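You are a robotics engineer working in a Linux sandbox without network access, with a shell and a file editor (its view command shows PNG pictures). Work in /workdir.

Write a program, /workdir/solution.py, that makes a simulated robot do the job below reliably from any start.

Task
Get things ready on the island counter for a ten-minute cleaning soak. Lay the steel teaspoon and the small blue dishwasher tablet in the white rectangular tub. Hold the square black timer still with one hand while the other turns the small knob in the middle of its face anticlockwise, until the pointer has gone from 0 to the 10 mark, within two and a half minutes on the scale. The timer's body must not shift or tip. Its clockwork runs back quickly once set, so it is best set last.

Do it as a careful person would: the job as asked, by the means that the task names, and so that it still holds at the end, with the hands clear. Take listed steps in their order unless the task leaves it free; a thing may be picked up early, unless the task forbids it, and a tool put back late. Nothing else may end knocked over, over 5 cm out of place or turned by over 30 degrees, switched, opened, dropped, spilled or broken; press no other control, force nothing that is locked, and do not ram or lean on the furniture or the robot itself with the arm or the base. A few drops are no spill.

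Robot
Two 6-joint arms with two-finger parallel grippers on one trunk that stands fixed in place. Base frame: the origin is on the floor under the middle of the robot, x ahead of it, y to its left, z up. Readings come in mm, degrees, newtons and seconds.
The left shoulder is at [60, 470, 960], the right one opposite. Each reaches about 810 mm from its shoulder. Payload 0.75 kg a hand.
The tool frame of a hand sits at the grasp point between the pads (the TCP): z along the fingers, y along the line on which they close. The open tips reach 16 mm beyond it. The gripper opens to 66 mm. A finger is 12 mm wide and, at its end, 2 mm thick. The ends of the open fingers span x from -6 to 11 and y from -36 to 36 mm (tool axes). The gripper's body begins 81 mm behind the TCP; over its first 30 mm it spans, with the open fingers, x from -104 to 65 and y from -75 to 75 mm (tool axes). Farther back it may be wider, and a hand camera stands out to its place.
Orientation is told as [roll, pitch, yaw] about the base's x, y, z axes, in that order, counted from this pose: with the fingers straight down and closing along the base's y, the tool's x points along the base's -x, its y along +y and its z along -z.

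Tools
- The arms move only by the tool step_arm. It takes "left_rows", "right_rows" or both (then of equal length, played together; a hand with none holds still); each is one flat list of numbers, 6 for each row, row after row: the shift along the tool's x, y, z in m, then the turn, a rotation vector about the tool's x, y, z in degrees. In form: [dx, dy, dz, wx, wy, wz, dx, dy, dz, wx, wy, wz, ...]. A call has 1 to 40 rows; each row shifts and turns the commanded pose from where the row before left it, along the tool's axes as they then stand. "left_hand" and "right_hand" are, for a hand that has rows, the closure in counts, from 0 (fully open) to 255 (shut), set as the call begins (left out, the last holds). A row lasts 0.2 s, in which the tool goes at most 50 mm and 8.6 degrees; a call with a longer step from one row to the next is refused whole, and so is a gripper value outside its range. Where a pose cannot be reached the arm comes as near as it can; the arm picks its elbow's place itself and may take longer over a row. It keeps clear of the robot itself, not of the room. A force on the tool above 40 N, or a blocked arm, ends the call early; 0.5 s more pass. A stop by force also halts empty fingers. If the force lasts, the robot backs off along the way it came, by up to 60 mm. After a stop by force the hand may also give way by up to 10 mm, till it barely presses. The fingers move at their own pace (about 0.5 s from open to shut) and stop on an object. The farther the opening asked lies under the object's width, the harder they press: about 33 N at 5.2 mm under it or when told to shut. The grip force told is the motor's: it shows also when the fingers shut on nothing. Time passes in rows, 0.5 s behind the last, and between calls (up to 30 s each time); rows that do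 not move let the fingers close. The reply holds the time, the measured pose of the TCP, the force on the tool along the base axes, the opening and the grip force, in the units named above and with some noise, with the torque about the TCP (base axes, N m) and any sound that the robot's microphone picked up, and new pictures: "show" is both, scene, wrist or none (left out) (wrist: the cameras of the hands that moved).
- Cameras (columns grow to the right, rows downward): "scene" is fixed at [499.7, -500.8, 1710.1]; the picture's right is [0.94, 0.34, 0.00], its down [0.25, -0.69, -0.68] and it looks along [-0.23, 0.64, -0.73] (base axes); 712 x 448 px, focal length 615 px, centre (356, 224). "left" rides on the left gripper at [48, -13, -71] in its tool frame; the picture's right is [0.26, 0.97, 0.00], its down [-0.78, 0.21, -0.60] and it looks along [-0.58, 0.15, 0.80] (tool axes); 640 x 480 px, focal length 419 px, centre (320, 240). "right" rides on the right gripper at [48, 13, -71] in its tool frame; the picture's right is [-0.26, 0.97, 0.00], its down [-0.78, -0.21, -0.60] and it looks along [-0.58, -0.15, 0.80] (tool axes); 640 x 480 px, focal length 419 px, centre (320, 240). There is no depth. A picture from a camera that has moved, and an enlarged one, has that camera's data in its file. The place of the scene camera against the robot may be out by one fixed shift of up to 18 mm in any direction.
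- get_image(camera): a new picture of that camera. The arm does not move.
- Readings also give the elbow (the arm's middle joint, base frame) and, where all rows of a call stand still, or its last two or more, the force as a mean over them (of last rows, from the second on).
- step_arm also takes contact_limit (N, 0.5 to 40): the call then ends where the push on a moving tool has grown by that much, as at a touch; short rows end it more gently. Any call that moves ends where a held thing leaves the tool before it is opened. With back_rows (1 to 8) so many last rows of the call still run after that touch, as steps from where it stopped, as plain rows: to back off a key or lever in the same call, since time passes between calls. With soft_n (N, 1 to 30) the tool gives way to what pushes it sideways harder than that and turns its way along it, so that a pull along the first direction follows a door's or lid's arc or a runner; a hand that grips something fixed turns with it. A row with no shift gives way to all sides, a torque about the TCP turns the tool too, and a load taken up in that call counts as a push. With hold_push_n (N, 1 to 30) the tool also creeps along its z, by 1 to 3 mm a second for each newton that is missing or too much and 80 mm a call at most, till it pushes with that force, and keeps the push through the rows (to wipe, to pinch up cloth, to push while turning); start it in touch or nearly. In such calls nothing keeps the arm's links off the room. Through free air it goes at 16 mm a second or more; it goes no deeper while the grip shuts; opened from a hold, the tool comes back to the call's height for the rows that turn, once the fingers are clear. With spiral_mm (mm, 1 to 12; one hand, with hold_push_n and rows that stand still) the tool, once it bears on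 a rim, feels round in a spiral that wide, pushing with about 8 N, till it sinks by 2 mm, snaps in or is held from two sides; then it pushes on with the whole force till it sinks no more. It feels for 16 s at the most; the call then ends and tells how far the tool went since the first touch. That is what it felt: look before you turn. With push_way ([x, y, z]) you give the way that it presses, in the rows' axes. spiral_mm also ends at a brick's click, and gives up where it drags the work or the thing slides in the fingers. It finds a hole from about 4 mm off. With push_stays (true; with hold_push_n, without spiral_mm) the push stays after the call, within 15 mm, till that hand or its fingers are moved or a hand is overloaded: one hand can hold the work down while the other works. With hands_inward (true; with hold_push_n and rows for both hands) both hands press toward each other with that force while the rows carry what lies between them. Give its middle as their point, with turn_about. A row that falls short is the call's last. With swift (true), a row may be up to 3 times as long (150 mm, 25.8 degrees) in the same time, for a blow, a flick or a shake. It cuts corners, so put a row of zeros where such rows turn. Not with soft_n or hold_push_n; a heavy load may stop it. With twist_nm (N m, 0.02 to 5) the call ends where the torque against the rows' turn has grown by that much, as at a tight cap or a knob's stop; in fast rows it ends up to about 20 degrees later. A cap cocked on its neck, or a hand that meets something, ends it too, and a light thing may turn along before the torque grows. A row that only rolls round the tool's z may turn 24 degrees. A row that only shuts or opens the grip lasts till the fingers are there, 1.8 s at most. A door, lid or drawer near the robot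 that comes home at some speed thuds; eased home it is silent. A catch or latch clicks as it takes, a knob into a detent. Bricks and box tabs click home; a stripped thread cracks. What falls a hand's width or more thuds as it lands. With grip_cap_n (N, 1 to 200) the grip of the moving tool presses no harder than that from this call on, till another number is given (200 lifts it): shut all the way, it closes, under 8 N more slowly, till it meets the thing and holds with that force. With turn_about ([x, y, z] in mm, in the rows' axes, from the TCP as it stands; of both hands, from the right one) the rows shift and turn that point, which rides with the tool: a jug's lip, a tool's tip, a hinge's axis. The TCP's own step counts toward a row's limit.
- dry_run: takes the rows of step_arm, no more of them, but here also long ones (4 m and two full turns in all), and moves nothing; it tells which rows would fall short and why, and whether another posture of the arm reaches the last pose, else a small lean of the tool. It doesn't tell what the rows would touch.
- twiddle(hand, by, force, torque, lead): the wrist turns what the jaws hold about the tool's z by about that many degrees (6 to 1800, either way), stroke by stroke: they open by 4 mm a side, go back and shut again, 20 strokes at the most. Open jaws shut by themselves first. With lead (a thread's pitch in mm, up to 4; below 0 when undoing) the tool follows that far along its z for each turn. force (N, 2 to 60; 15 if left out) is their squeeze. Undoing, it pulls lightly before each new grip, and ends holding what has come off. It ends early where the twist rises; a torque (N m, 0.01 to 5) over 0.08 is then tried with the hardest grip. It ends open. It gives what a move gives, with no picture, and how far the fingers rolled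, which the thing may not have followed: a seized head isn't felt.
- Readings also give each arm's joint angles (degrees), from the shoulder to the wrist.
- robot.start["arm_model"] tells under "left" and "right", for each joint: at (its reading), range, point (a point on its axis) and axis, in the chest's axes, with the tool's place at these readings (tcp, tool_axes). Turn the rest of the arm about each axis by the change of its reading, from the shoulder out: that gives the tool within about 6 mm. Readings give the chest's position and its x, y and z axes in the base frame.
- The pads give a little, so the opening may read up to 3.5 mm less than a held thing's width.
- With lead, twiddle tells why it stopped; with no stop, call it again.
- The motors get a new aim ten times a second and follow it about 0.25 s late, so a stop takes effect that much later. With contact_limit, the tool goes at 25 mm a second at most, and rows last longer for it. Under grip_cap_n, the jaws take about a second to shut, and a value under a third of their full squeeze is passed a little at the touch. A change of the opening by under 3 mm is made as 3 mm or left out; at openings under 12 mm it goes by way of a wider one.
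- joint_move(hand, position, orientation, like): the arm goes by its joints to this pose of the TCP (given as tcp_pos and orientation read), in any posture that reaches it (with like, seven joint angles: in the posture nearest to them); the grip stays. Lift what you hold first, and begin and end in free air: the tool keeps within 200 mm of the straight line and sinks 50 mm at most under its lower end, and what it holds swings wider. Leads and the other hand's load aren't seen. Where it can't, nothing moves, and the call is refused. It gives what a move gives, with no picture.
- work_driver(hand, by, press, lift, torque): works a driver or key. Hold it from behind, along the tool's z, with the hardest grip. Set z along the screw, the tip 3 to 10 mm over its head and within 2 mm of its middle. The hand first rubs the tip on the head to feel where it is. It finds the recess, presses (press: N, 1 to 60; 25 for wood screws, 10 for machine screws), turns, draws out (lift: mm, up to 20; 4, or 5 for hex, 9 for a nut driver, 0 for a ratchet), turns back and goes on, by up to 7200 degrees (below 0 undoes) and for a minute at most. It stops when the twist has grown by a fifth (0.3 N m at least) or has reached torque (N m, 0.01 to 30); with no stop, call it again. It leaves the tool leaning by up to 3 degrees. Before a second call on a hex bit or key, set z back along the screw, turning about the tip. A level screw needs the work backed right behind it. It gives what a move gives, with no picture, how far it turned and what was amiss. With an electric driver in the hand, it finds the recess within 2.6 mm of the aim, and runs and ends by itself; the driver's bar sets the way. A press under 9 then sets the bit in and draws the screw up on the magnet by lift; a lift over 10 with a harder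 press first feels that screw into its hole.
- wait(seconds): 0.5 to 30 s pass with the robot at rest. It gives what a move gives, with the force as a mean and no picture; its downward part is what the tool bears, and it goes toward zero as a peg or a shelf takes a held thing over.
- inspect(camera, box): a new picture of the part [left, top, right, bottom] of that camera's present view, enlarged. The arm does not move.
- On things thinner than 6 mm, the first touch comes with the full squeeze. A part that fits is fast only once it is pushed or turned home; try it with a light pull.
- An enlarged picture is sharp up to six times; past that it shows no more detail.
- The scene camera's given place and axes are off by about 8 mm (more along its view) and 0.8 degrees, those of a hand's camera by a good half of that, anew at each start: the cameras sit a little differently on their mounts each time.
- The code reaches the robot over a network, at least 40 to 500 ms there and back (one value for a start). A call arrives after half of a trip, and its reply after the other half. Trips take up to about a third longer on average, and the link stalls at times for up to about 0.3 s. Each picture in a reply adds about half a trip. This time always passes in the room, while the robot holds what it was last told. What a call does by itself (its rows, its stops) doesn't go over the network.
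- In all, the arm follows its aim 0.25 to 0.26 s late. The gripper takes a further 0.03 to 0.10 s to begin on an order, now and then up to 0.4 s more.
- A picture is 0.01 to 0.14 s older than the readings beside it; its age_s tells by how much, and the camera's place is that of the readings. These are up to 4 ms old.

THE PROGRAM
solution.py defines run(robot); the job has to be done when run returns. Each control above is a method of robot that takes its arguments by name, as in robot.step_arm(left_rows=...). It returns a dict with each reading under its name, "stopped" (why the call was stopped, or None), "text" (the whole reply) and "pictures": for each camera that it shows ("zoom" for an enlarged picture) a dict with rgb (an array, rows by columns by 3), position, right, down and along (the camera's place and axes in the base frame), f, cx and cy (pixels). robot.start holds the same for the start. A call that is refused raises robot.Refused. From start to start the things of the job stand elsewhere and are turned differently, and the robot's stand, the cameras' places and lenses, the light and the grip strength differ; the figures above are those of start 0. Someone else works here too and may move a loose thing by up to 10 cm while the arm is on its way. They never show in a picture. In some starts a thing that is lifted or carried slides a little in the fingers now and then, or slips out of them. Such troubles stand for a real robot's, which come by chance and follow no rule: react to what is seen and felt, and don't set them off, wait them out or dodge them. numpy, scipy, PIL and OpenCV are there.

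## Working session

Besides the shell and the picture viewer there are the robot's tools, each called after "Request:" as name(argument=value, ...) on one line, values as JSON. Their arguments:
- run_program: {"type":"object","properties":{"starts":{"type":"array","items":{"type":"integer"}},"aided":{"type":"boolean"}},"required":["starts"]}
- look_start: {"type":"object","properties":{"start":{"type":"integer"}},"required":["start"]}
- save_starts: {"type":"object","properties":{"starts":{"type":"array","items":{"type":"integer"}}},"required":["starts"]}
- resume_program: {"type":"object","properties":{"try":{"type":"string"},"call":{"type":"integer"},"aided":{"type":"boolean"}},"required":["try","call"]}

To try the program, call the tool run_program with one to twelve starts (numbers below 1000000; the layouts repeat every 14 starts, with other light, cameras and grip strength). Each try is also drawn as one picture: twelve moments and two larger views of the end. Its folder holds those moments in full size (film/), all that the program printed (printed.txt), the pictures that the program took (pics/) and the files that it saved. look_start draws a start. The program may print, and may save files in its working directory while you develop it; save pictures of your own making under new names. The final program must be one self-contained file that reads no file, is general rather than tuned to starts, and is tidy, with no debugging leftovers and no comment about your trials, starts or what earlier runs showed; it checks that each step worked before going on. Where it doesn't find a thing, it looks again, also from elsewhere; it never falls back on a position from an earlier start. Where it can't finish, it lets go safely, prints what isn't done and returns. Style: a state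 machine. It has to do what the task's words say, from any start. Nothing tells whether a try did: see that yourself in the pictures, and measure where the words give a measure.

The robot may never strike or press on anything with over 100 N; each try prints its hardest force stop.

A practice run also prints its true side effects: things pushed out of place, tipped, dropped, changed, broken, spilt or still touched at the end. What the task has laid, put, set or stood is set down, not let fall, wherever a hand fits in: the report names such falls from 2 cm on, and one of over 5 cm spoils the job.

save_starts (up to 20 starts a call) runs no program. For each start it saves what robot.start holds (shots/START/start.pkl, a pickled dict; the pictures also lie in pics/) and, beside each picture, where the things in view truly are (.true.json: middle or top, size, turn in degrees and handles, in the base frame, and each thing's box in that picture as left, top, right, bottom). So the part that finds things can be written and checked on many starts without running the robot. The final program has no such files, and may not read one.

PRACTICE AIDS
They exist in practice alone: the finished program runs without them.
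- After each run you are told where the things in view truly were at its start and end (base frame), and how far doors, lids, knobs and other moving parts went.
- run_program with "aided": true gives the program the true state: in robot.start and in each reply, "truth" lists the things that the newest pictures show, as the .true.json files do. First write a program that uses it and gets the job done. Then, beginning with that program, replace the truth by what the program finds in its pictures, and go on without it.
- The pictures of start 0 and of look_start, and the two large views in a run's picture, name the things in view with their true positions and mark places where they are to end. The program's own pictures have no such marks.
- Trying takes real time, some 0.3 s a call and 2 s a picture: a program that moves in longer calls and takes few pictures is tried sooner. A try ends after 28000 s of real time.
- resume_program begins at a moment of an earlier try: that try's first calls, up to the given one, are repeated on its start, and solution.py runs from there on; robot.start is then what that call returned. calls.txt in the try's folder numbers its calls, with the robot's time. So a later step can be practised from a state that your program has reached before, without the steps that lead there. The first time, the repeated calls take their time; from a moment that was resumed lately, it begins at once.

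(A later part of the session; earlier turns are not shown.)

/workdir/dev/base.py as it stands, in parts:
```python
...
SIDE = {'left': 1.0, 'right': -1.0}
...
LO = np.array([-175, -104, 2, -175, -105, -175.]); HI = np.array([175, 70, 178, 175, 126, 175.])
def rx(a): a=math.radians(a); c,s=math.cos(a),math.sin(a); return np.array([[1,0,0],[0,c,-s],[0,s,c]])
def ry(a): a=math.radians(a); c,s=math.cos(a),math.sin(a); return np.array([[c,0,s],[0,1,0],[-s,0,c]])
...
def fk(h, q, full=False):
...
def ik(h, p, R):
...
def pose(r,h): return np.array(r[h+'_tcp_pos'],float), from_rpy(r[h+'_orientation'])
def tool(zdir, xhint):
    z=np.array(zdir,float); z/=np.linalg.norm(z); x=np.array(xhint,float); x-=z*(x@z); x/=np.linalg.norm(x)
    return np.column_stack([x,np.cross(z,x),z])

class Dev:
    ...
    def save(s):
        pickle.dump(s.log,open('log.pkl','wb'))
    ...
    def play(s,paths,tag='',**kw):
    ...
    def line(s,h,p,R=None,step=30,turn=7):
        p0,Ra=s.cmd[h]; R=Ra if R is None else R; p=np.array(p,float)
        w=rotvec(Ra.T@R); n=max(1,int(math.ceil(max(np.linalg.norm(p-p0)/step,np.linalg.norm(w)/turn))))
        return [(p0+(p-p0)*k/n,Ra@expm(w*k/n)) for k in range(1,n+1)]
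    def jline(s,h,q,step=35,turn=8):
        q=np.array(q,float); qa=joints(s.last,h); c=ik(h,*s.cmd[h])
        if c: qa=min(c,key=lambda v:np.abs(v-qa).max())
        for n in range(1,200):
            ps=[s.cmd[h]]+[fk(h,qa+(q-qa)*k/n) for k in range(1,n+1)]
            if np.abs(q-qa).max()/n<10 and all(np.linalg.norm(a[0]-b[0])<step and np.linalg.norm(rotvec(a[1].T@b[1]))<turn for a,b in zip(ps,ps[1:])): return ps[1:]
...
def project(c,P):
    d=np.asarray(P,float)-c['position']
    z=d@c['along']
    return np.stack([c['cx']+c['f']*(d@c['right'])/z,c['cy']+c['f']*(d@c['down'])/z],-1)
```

View /workdir/my/g1.png

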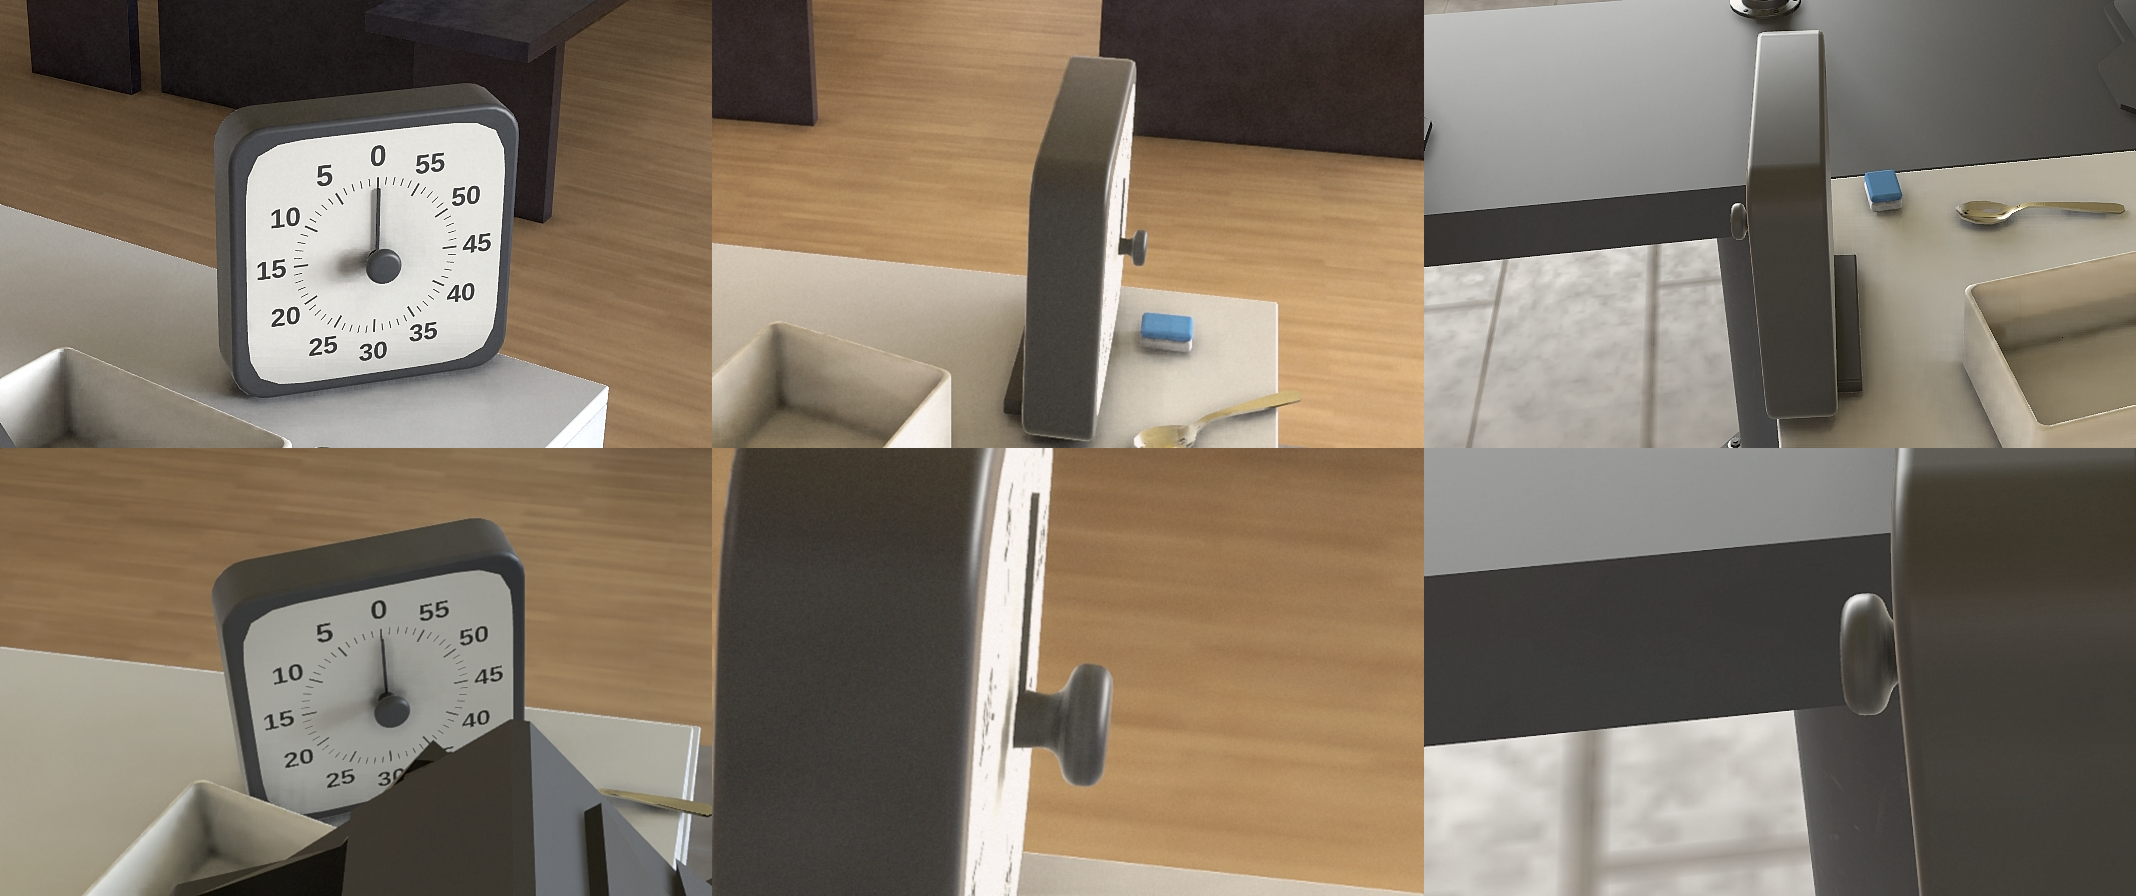

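View /workdir/my/g2.png

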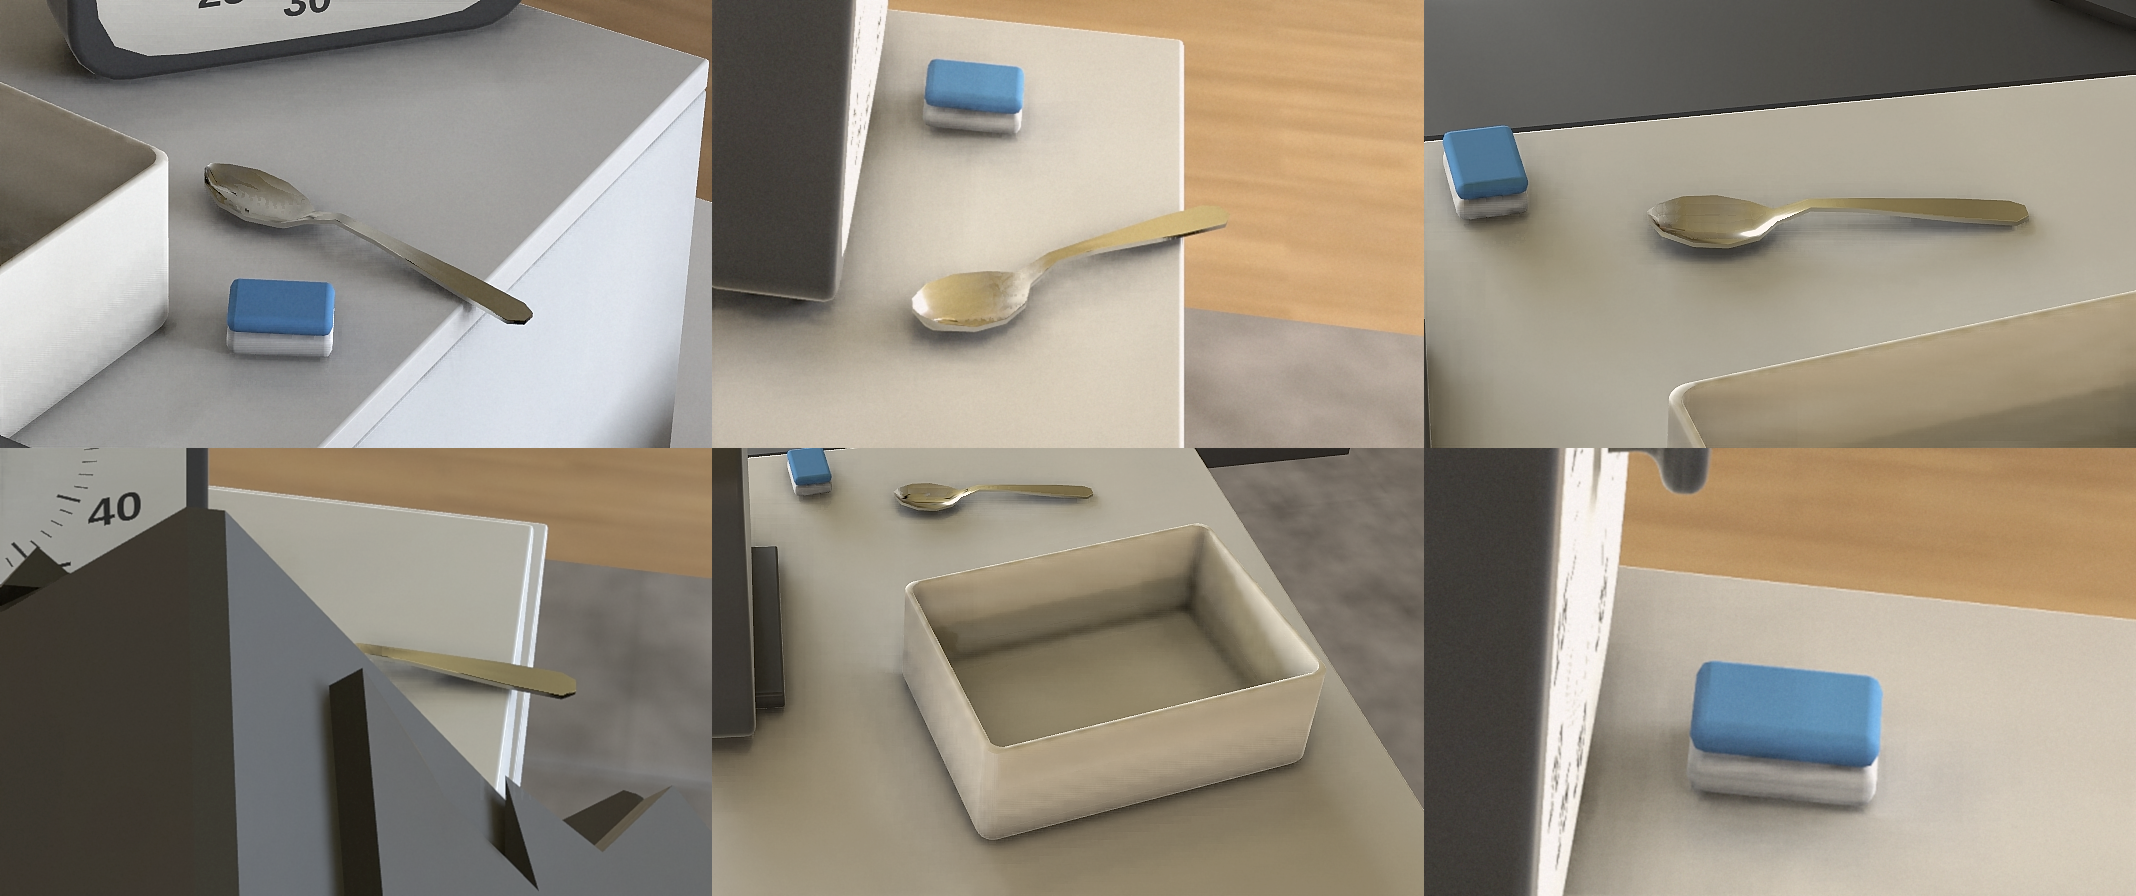

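```bash
cd /workdir/dev && cat > v.py <<'EOF'
from base import *
from scipy.optimize import least_squares
from scipy.ndimage import map_coordinates
for s in (7,13):
  L=pickle.load(open(f'../runs/004_start{s}/log.pkl','rb')); T=pickle.load(open(f'../runs/004_start{s}/truth.pkl','rb'))
  c=[r['pictures']['zoom'] for t,_,r in L if t=='visual timer'][0]
  g=c['rgb'].astype(float).mean(2)
  n=np.array(T['timer dial']['axis']); n/=np.linalg.norm(n); P=np.array(T['timer dial']['pivot']); u=np.cross([0,0,1],n); up=np.array([0,0,1.])
  U,V=np.meshgrid(np.arange(-130,130,.25),np.arange(130,-130,-.25))
  px=project(c,P+U[...,None]*u+V[...,None]*up)
  im=map_coordinates(g,[px[...,1]-.5,px[...,0]-.5],order=1)
  cv2.imwrite(f'../my/face{s}.png',im)
  m=(im>0.55*np.percentile(im[400:640,400:640],80)).astype(np.uint8)
  k,lab,st,ce=cv2.connectedComponentsWithStats(m); j=lab[520,640]; print(st[j]/4)
EOF
python3 v.py
```

```text
[    45.      51.     175.8    176.  108032.2]
[     0.      0.    260.    260. 175127.][ WARN:0@0.507] global loadsave.cpp:1063 imwrite_ Unsupported depth image for selected encoder is fallbacked to CV_8U.
```

View /workdir/my/face7.png

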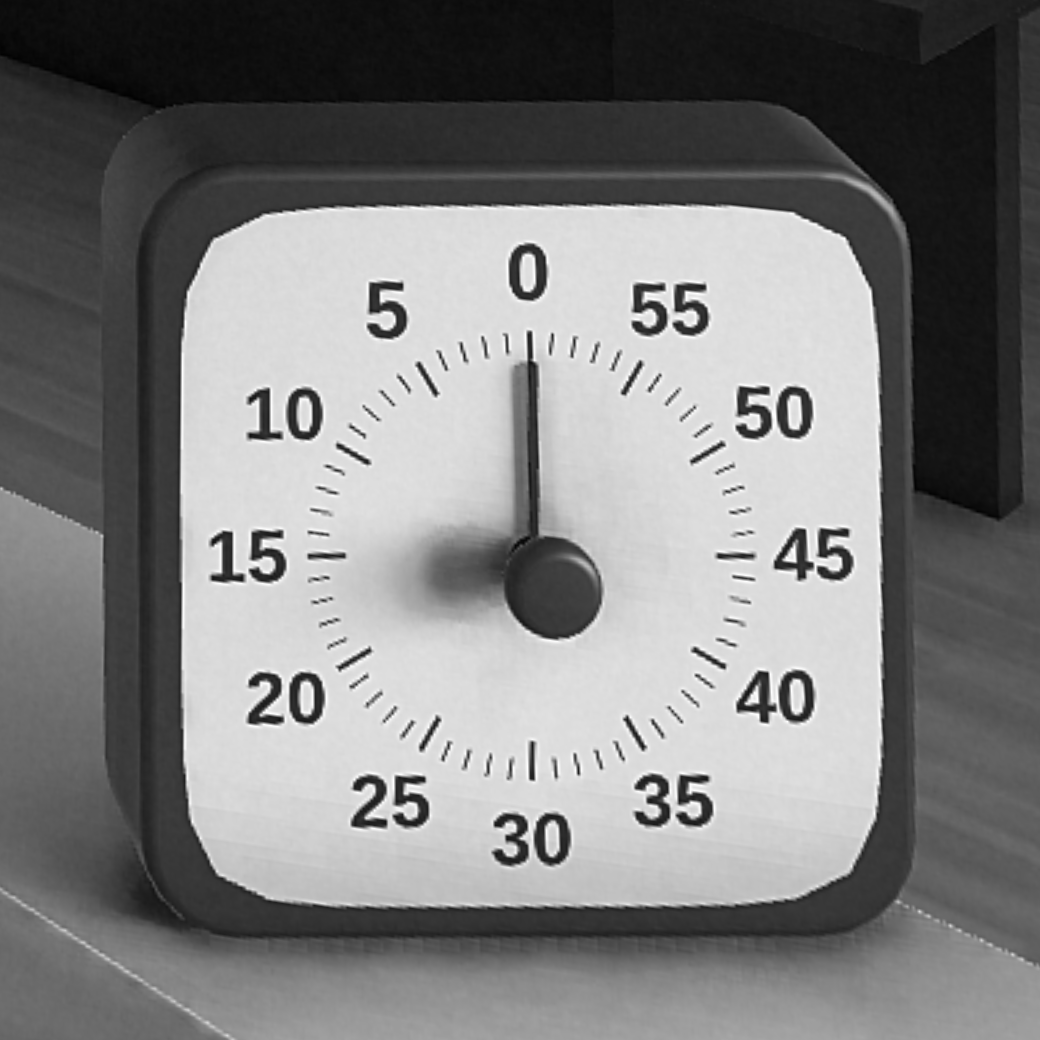

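```bash
cd /workdir/dev && cat >> base.py <<'EOF'
MOUNT={h:(np.array([48,-13*s,-71.]),) for h,s in SIDE.items()}
def mount(r,h):
    p,R=pose(r,h); c=r['pictures'][h]
    return R.T@(c['position']-p), R.T@np.column_stack([c['right'],c['down'],c['along']])
def campose(m,p,R,f=418.8):
    C=R@m[1]; return dict(position=p+R@m[0],right=C[:,0],down=C[:,1],along=C[:,2],f=f,cx=320.,cy=240.)
def boxpts(lo,hi,n=3):
    g=np.stack(np.meshgrid(*[np.linspace(a,b,n) for a,b in zip(lo,hi)]),-1).reshape(-1,3); return g
HANDPTS=np.vstack([boxpts([-6,-36,10],[11,36,16],2),boxpts([-27,-58,-75],[27,58,-45],2),boxpts([-20,-75,-106],[20,75,-76],2),boxpts([-106,-22,-132],[-50,22,-86],2),boxpts([42,-25,-90],[68,25,-64],2),boxpts([-35,-35,-230],[35,35,-106],2)])
EOF
cat > e4.py <<'EOF'
def run(robot):
    d=Dev(robot)
    try:
        rng=np.random.default_rng(1)
        T={t['name']:t for t in robot.start['truth']}
        pickle.dump(T,open('truth.pkl','wb'))
        n=np.array(T['timer dial']['axis']); P=np.array(T['timer dial']['pivot']); u=np.cross([0,0,1],n)
        corners=np.array([P+a*u*80+np.array([0,0,b*80]) for a in (-1,1) for b in (-1,1)]+[P])
        C=np.array(T['visual timer']['centre'])
        def safe(h,q):
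            p,R,e,w=fk(h,q,True); X=np.vstack([p+HANDPTS@R.T,np.linspace(e,w,5)-[0,0,40]])
            D=X-C; dd=np.maximum(np.abs(np.column_stack([D@u,D@n,D[:,2]]))-[98,45,98],0)
            return X[:,2].min()>1050 and np.linalg.norm(dd,axis=1).min()>45 and X[:,0].min()>60
        d.play({h:d.line(h,d.cmd[h][0]+[0,SIDE[h]*50,50],ry(-10)@d.cmd[h][1]) for h in SIDE},'up')
        park=np.array([-10,0,35,0,110,0.])
        d.play({h:d.jline(h,park) for h in SIDE},'up')
        for h in SIDE:
            m=mount(robot.start,h); cur=park; done=0
            for it in range(200000):
                v=rng.normal(size=3)*[1,1,.7]; v/=np.linalg.norm(v)
                if v@n<0.6 or v[2]<-0.05: continue
                cp=P+v*rng.uniform(230,380)
                Cm=tool(-v,rng.normal(size=3))@rx(-rng.uniform(5,18))
                R=Cm@m[1].T; p=cp-R@m[0]
                qs=[q for q in ik(h,p,R) if q[2]>25 and abs(q[4])>20 and np.all(q>LO+8) and np.all(q<HI-8) and abs(q[3])<125]
                if not qs: continue
                q=min(qs,key=lambda q:np.abs(q-cur).sum())
                if q[4]<0 or np.abs(q-cur).max()>170: continue
                if not all(safe(h,cur+(q-cur)*t) for t in np.linspace(0,1,15)): continue
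                if done==15 and not all(safe(h,park+(q-park)*t) for t in np.linspace(0,1,15)): continue
                d.play({h:d.jline(h,q)+[fk(h,q)]*4},'view_'+h,show='wrist'); cur=q; done+=1
                if done==16: break
            d.play({h:d.jline(h,park)},'park')
    finally:
        d.save()
EOF
cat base.py e4.py > ../solution.py; python3 -c "
from base import *
np.set_printoptions(precision=4)
for i in range(3):
    s=pickle.load(open(f'../shots/{i}/start.pkl','rb'))
    for h in SIDE: m=mount(s,h); print(h,m[0],m[1].T.ravel())
"
```

```text
left [ 48.3706 -13.0594 -70.7883] [ 0.255   0.967  -0.0017 -0.7765  0.2036 -0.5964 -0.5764  0.1534  0.8026]
right [ 48.153   13.5281 -72.1945] [-0.2575  0.9662 -0.0014 -0.7757 -0.2075 -0.596  -0.5762 -0.1525  0.8029]
left [ 48.8651 -12.9521 -70.    ] [ 0.2551  0.9669 -0.0005 -0.7769  0.2047 -0.5953 -0.5755  0.1523  0.8034]
right [ 48.4539  13.3276 -72.2908] [-0.2572  0.9664  0.0004 -0.7765 -0.2064 -0.5953 -0.5751 -0.1535  0.8036]
left [ 48.7948 -12.6911 -70.6672] [ 0.2544  0.9671 -0.0015 -0.775   0.2029 -0.5984 -0.5783  0.1534  0.8012]
right [ 48.3523  13.5037 -72.1182] [-0.2568  0.9664 -0.0028 -0.7754 -0.2079 -0.5963 -0.5768 -0.151   0.8028]
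```

Request:
run_program(starts=[5,19,33], aided=true)

```text
start 5: the program ran to its end; ended at 152 s after 36 calls; force stops 0; side effects: none; picture: runs/005_start5/film.png
truly, at the start (base frame, mm): teaspoon middle [472.0, 29.0, 956.0], turned 42.0 degrees; white spoon tub top [721.0, 171.0, 954.0], turned -105.0 degrees; dishwasher tablet middle [513.0, -61.0, 958.0], turned -179.0 degrees; visual timer middle [581.0, -20.0, 1048.0], turned -90.0 degrees; timer dial middle [537.0, -20.0, 1048.0], turned to 0.0 degrees (shut 0.0, open 330.0)
truly, at the end (base frame, mm): teaspoon middle [472.0, 29.0, 956.0], turned 42.0 degrees; white spoon tub top [721.0, 171.0, 954.0], turned -105.0 degrees; dishwasher tablet middle [513.0, -61.0, 958.0], turned -179.0 degrees; visual timer middle [581.0, -20.0, 1048.0], turned -90.0 degrees; timer dial middle [537.0, -20.0, 1048.0], turned to 0.0 degrees (shut 0.0, open 330.0)
truly, parts that move: timer dial turns from 0 (shut) to 330 (open) degrees: 0 at the start, 0 to 0 on the way, 0 at the end
9.7] dq [ 0.  -0.6 -0.5  0.4  0.3 -0.2] F [-0.2, 2.9, 6.5] op 66.0
  98.1 view_right r p [ 349.3  -45.8 1158.7] err [-3.1 -1.5  2.8] [ 0.3 -0.3  0. ] q [ 68.8  19.   54.3 -35.7  86.4  40.4] dq [ 0.3 -0.8  0.8 -0.3 -0.2  0.4] F [-9.0, -20.1, -14.5] op 66.0
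 103.2 view_right r p [ 377.6  -20.7 1161.6] err [ 0.1 -0.9  2.6] [0.4 0.  0. ] q [ 74.6  45.5  25.1 -73.5 102.1 -69.9] dq [-0.1  0.1 -0.7  0.1  0.1 -0.4] F [-1.0, -7.3, -0.2] op 66.0
 109.1 view_right r p [ 396.     0.9 1066.3] err [ -0.2   4.7 -15.4] [-1.9  0.6 -0. ] q [ 70.1  28.5  65.4 -56.2  69.7  89.4] dq [ 0.2  2.  -0.7  0.1  0.6 -0.5] F [7.5, 24.5, 3.2] op 66.0
 112.6 view_right r p [ 392.4   16.1 1117.9] err [ -0.6   3.7 -21.8] [-2.5  0.9  0.1] q [ 68.7  24.2  61.7 -48.   63.6 136.9] dq [ 0.2  1.6  0.9 -0.1  0.2 -0. ] F [-0.4, 2.3, -6.0] op 66.0
 115.1 view_right r p [ 407.7   17.7 1137.6] err [-2.5 -0.9  2.7] [ 0.3 -0.1  0.1] q [ 65.4  30.1  44.3 -36.3  73.2 112.2] dq [ 0.2 -0.7  0.8  0.  -0.2  0.2] F [-12.0, -25.1, -13.9] op 66.0
 121.8 view_right r p [ 333.5 -114.6 1135. ] err [ 0.9  2.8 -6.5] [-0.7  0.6 -0.7] q [ 76.7  -0.1 104.7 -79.9  69.5 -30.8] dq [ 0.   1.2 -0.6  0.6  0.6 -0.1] F [3.8, 15.7, 1.4] op 66.0
 127.1 view_right r p [ 346.8  -31.8 1097.2] err [-2.3 -2.6  2.4] [-0.2  0.1  0. ] q [ 72.9  15.2  78.3 -51.7  68.1  75.7] dq [ 0.2 -0.6  0.5  0.1  0.4 -0.2] F [-6.8, -16.6, -4.5] op 66.0
 130.2 view_right r p [ 331.9  -80.9 1232. ] err [-3.3 -2.3  3.3] [ 0.3 -0.2  0.2] q [ 64.6  21.9  29.7 -24.2 105.8  21.8] dq [ 0.2 -1.   1.2  0.  -0.4  0.1] F [-10.8, -21.1, -21.8] op 66.0
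 135.0 view_right r p [ 366.1  -23.7 1114.5] err [  1.9   2.6 -12.1] [-1.4  0.8 -0.5] q [ 70.1  10.4  86.7 -60.2  51.6 143.6] dq [-0.1  1.5 -0.5  0.5  0.6 -0.4] F [6.5, 18.9, 3.7] op 66.0
 138.3 view_right r p [ 410.3   22.  1077.2] err [ 1.4 -0.5  2.4] [ 0.2 -0.1 -0.2] q [ 70.1  45.   33.5 -54.1  87.   79.9] dq [-0.1  0.1 -0.8  0.1  0.2 -0.4] F [-5.7, -15.2, -3.3] op 66.0
 142.2 view_right r p [ 339.3  -78.3 1205. ] err [ 1.4  3.7 -7.5] [-1.1  0.6 -0.1] q [ 61.8  -5.5  84.8 -23.4  50.2 118.3] dq [ 0.1  1.  -0.3  0.2  0.4 -0.2] F [5.5, 14.3, 8.7] op 66.0
 147.1 view_right r p [ 435.5 -146.3 1113.2] err [-1.9 -0.   6.6] [ 0.6 -0.4  0.1] q [ 30.3  -2.1  99.9  45.9  39.1 -26.5] dq [ 0.  -0.6 -0.2  0.3  0.3  0. ] F [1.7, 1.9, 6.6] op 66.0
 151.3 park       r p [ 401.  -533.9 1336.6] err [ 0.  -3.8 -5.5] [1.2 0.1 0.8] q [-12.1  -1.2  38.1   2.6 108.5  -0.9] dq [-2.1 -1.2  3.1  2.6 -1.5 -0.9] F [-11.0, 3.1, -24.0] op 66.0

start 19: the program ran to its end; ended at 134 s after 36 calls; force stops 0; side effects: none; picture: runs/005_start19/film.png
truly, at the start (base frame, mm): teaspoon middle [472.0, 29.0, 956.0], turned 42.0 degrees; white spoon tub top [721.0, 171.0, 954.0], turned -105.0 degrees; dishwasher tablet middle [513.0, -61.0, 958.0], turned -179.0 degrees; visual timer middle [581.0, -20.0, 1048.0], turned -90.0 degrees; timer dial middle [537.0, -20.0, 1048.0], turned to 0.0 degrees (shut 0.0, open 330.0)
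truly, at the end (base frame, mm): teaspoon middle [472.0, 29.0, 956.0], turned 42.0 degrees; white spoon tub top [721.0, 171.0, 954.0], turned -105.0 degrees; dishwasher tablet middle [513.0, -61.0, 958.0], turned -179.0 degrees; visual timer middle [581.0, -20.0, 1048.0], turned -90.0 degrees; timer dial middle [537.0, -20.0, 1048.0], turned to 0.0 degrees (shut 0.0, open 330.0)
truly, parts that move: timer dial turns from 0 (shut) to 330 (open) degrees: 0 at the start, 0 to 0 on the way, 0 at the end; island baking cupboard top drawer slides from 0 (shut) to 225 (open) mm: 0 at the start, 0 to 0 on the way, 0 at the end
  0.   0.  -0.1  0.3 -0. ] F [0.8, -0.2, 5.8] op 66.0
  86.8 view_right r p [ 350.3  -43.7 1153. ] err [-2.3  0.4 -3.2] [-0.8 -0.3  0. ] q [ 68.9  20.   53.9 -36.1  86.9  40.3] dq [ 0.5 -0.   0.7 -0.7  0.1  0.3] F [-8.5, -20.9, -12.9] op 66.0
  91.4 view_right r p [ 377.4  -18.6 1155.8] err [-0.1  1.  -2.9] [-0.5 -0.   0.1] q [ 74.8  45.4  26.8 -73.8 101.8 -69.1] dq [ 0.1  0.   0.8 -0.2 -0.1  0.2] F [-5.7, -21.7, -6.4] op 66.0
  96.8 view_right r p [ 397.1    1.3 1060.3] err [  0.7   5.1 -21.7] [-2.8  0.4  0.2] q [ 70.1  29.1  65.6 -56.7  69.6  89.4] dq [ 0.2  2.5 -0.3 -0.5  0.4 -0.5] F [8.4, 24.5, 3.1] op 66.0
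  99.8 view_right r p [ 394.    16.9 1111.6] err [  0.9   4.8 -28.3] [-3.3  0.7 -0.1] q [ 68.7  24.9  61.7 -48.4  63.7 137. ] dq [ 0.3  2.3  0.9 -0.6  0.3  0.1] F [-1.2, 0.1, -6.8] op 66.0
 101.7 view_right r p [ 408.5   19.9 1130.3] err [-1.9  1.5 -4.8] [-0.6 -0.1  0.1] q [ 65.5  30.9  44.3 -36.7  73.1 112.3] dq [ 0.3  0.1  0.9 -0.5 -0.3  0.3] F [-11.3, -25.2, -12.6] op 66.0
 108.0 view_right r p [ 333.8 -112.7 1130.1] err [  1.3   4.4 -11.2] [-1.6  0.2 -0.7] q [ 76.8   0.7 105.1 -80.7  69.7 -30.3] dq [ 0.1  2.  -0.2 -0.1  0.7  0.1] F [4.0, 15.2, 2.5] op 66.0
 112.8 view_right r p [ 347.6  -31.3 1091.5] err [-1.6 -2.2 -3.6] [-1.2 -0.4  0. ] q [ 73.   15.7  78.6 -52.5  68.1  75.9] dq [ 0.3 -0.1  0.9 -0.8  0.3 -0. ] F [-6.5, -16.4, -5.6] op 66.0
 115.4 view_right r p [ 332.8  -75.8 1227.3] err [-2.6  2.6 -1.6] [-0.6 -0.7 -0.2] q [ 65.2  23.2  28.6 -25.4 106.1  22.1] dq [ 0.8 -0.1  0.8 -1.1 -0.4  0.5] F [-9.6, -21.4, -21.0] op 66.0
 119.8 view_right r p [ 366.3  -21.9 1109.4] err [  1.9   4.7 -17.4] [-2.1  0.4 -0.3] q [ 70.2  11.   86.8 -60.8  51.6 143.8] dq [ 0.1  2.1 -0.3 -0.2  0.6 -0.1] F [5.5, 19.5, 2.7] op 66.0
 122.6 view_right r p [ 410.8   22.8 1071.8] err [ 1.7  0.3 -3.3] [-0.7 -0.4 -0.3] q [ 70.2  45.8  33.4 -54.7  87.2  80. ] dq [-0.   0.8 -0.5 -0.6  0.2 -0.2] F [-9.8, -31.4, -9.7] op 66.0
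 126.0 view_right r p [ 339.   -75.6 1199.9] err [  0.9   6.6 -12.7] [-1.9  0.3  0.1] q [ 62.2  -5.   85.1 -24.1  50.1 118.5] dq [ 0.6  1.5  0.  -0.7  0.3  0.1] F [6.3, 15.5, 9.3] op 66.0
 130.4 view_right r p [ 436.9 -144.3 1107.9] err [-0.7  1.9  1. ] [-0.3 -0.3  0.1] q [ 30.7  -1.4  99.7  44.5  38.8 -25.7] dq [ 0.4  0.1 -0.3 -0.8 -0.   0.5] F [0.5, -0.5, 5.8] op 66.0
 133.9 park       r p [ 400.1 -528.8 1342.2] err [-0.9  1.3  0.1] [ 0.3 -0.4  0.7] q [-10.3  -0.6  35.9   0.9 109.5  -0.4] dq [-0.3 -0.6  0.9  0.9 -0.5 -0.4] F [-13.1, 2.1, -26.5] op 66.0

start 33: the program ran to its end; ended at 151 s after 36 calls; force stops 0; side effects: none; picture: runs/005_start33/film.png
truly, at the start (base frame, mm): teaspoon middle [472.0, 29.0, 956.0], turned 42.0 degrees; white spoon tub top [721.0, 171.0, 954.0], turned -105.0 degrees; dishwasher tablet middle [513.0, -61.0, 958.0], turned -179.0 degrees; visual timer middle [581.0, -20.0, 1048.0], turned -90.0 degrees; timer dial middle [537.0, -20.0, 1048.0], turned to 0.0 degrees (shut 0.0, open 330.0)
truly, at the end (base frame, mm): teaspoon middle [472.0, 29.0, 956.0], turned 42.0 degrees; white spoon tub top [721.0, 171.0, 954.0], turned -105.0 degrees; dishwasher tablet middle [513.0, -61.0, 958.0], turned -179.0 degrees; visual timer middle [581.0, -20.0, 1048.0], turned -90.0 degrees; timer dial middle [537.0, -20.0, 1048.0], turned to 0.0 degrees (shut 0.0, open 330.0)
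truly, parts that move: timer dial turns from 0 (shut) to 330 (open) degrees: 0 at the start, 0 to 0 on the way, 0 at the end; island baking cupboard top drawer slides from 0 (shut) to 225 (open) mm: 0 at the start, 0 to 0 on the way, 0 at the end
[ 0.  -0.  -0.2 -0.1  0.3 -0.2] F [1.5, 2.6, 6.8] op 66.0
  98.3 view_right r p [ 350.4  -43.6 1153. ] err [-2.   1.1 -3. ] [-0.7 -0.4  0.2] q [ 68.9  19.9  54.  -36.1  86.7  40.1] dq [ 0.4  0.   0.6 -0.6 -0.   0.1] F [-8.8, -21.9, -14.1] op 66.0
 103.3 view_right r p [ 378.5  -16.8 1154.5] err [ 0.9  2.9 -4.8] [-0.5 -0.2 -0.1] q [ 74.7  46.2  25.5 -74.1 101.8 -69.6] dq [-0.   0.9 -0.5 -0.4 -0.  -0.1] F [-2.0, -9.9, -2.9] op 66.0
 109.1 view_right r p [ 397.     1.4 1060.8] err [  0.9   5.5 -20.8] [-2.8  0.4  0.2] q [ 70.1  29.2  65.3 -56.5  69.8  89. ] dq [ 0.2  2.7 -0.7 -0.2  0.5 -0.8] F [7.7, 25.2, 3.3] op 66.0
 112.6 view_right r p [ 393.9   19.  1112.9] err [  1.2   6.7 -26.6] [-3.2  0.9  0. ] q [ 68.7  25.3  60.6 -47.8  64.2 136.2] dq [ 0.2  2.7 -0.1 -0.1  0.7 -0.6] F [-0.7, 0.8, -7.3] op 66.0
 115.0 view_right r p [ 408.5   19.4 1131.4] err [-1.4  0.9 -3.3] [-0.7 -0.2  0.3] q [ 65.5  30.9  43.9 -36.6  73.4 111.8] dq [ 0.3  0.   0.5 -0.4 -0.1 -0.1] F [-11.6, -22.5, -11.4] op 66.0
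 121.7 view_right r p [ 335.2 -112.5 1130.4] err [  2.6   4.7 -11.5] [-1.6  0.3 -0.7] q [ 76.6   0.7 104.9 -80.6  69.5 -30.5] dq [-0.1  2.  -0.4  0.1  0.6  0.1] F [4.1, 15.7, 1.2] op 66.0
 127.1 view_right r p [ 348.3  -30.8 1091.1] err [-0.7 -1.3 -3.7] [-1.  -0.2  0. ] q [ 72.9  16.   78.3 -52.2  68.1  75.8] dq [ 0.1  0.2  0.5 -0.4  0.2 -0.1] F [-6.4, -17.4, -5.7] op 66.0
 130.2 view_right r p [ 333.5  -76.6 1227.2] err [-1.7  2.4 -1.6] [-0.5 -0.4  0. ] q [ 65.   23.4  28.1 -25.1 106.5  21.6] dq [ 0.6  0.4 -0.2 -0.7  0.2  0. ] F [-9.8, -21.0, -20.5] op 66.0
 135.1 view_right r p [ 367.2  -22.2 1109.2] err [  3.2   4.2 -17.1] [-2.3  0.2 -0.4] q [ 70.2  11.1  86.9 -61.   51.7 143.7] dq [ 0.   2.2 -0.2 -0.5  0.6 -0.1] F [6.7, 19.8, 3.5] op 66.0
 138.4 view_right r p [ 409.6   21.8 1071. ] err [ 0.9 -0.4 -3.7] [-0.6 -0.5  0.3] q [ 70.2  44.5  35.8 -54.7  86.2  80.6] dq [-0.  -0.4  1.7 -0.5 -0.8  0.4] F [-10.3, -30.7, -9.0] op 66.0
 142.2 view_right r p [ 339.1  -74.3 1200.4] err [  1.5   7.7 -11.9] [-1.7  0.3  0.1] q [ 62.3  -4.8  84.8 -24.3  50.2 118.6] dq [ 0.6  1.7 -0.3 -0.9  0.3  0.2] F [5.6, 11.0, 2.9] op 66.0
 147.2 view_right r p [ 436.7 -145.4 1110.7] err [-0.9  1.2  4.3] [-0.3 -0.6  0.2] q [ 30.6  -1.7  99.5  44.3  39.  -25.8] dq [ 0.3 -0.2 -0.6 -1.   0.3  0.5] F [1.0, 0.6, 6.8] op 66.0
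 151.3 park       r p [ 401.  -526.6 1343.3] err [0.  3.5 1.2] [ 0.3 -0.2  0.5] q [ -9.6   0.1  34.6   0.3 110.2   0.1] dq [ 0.4  0.1 -0.4  0.3  0.2  0.1] F [-13.4, 3.0, -26.1] op 66.0
```

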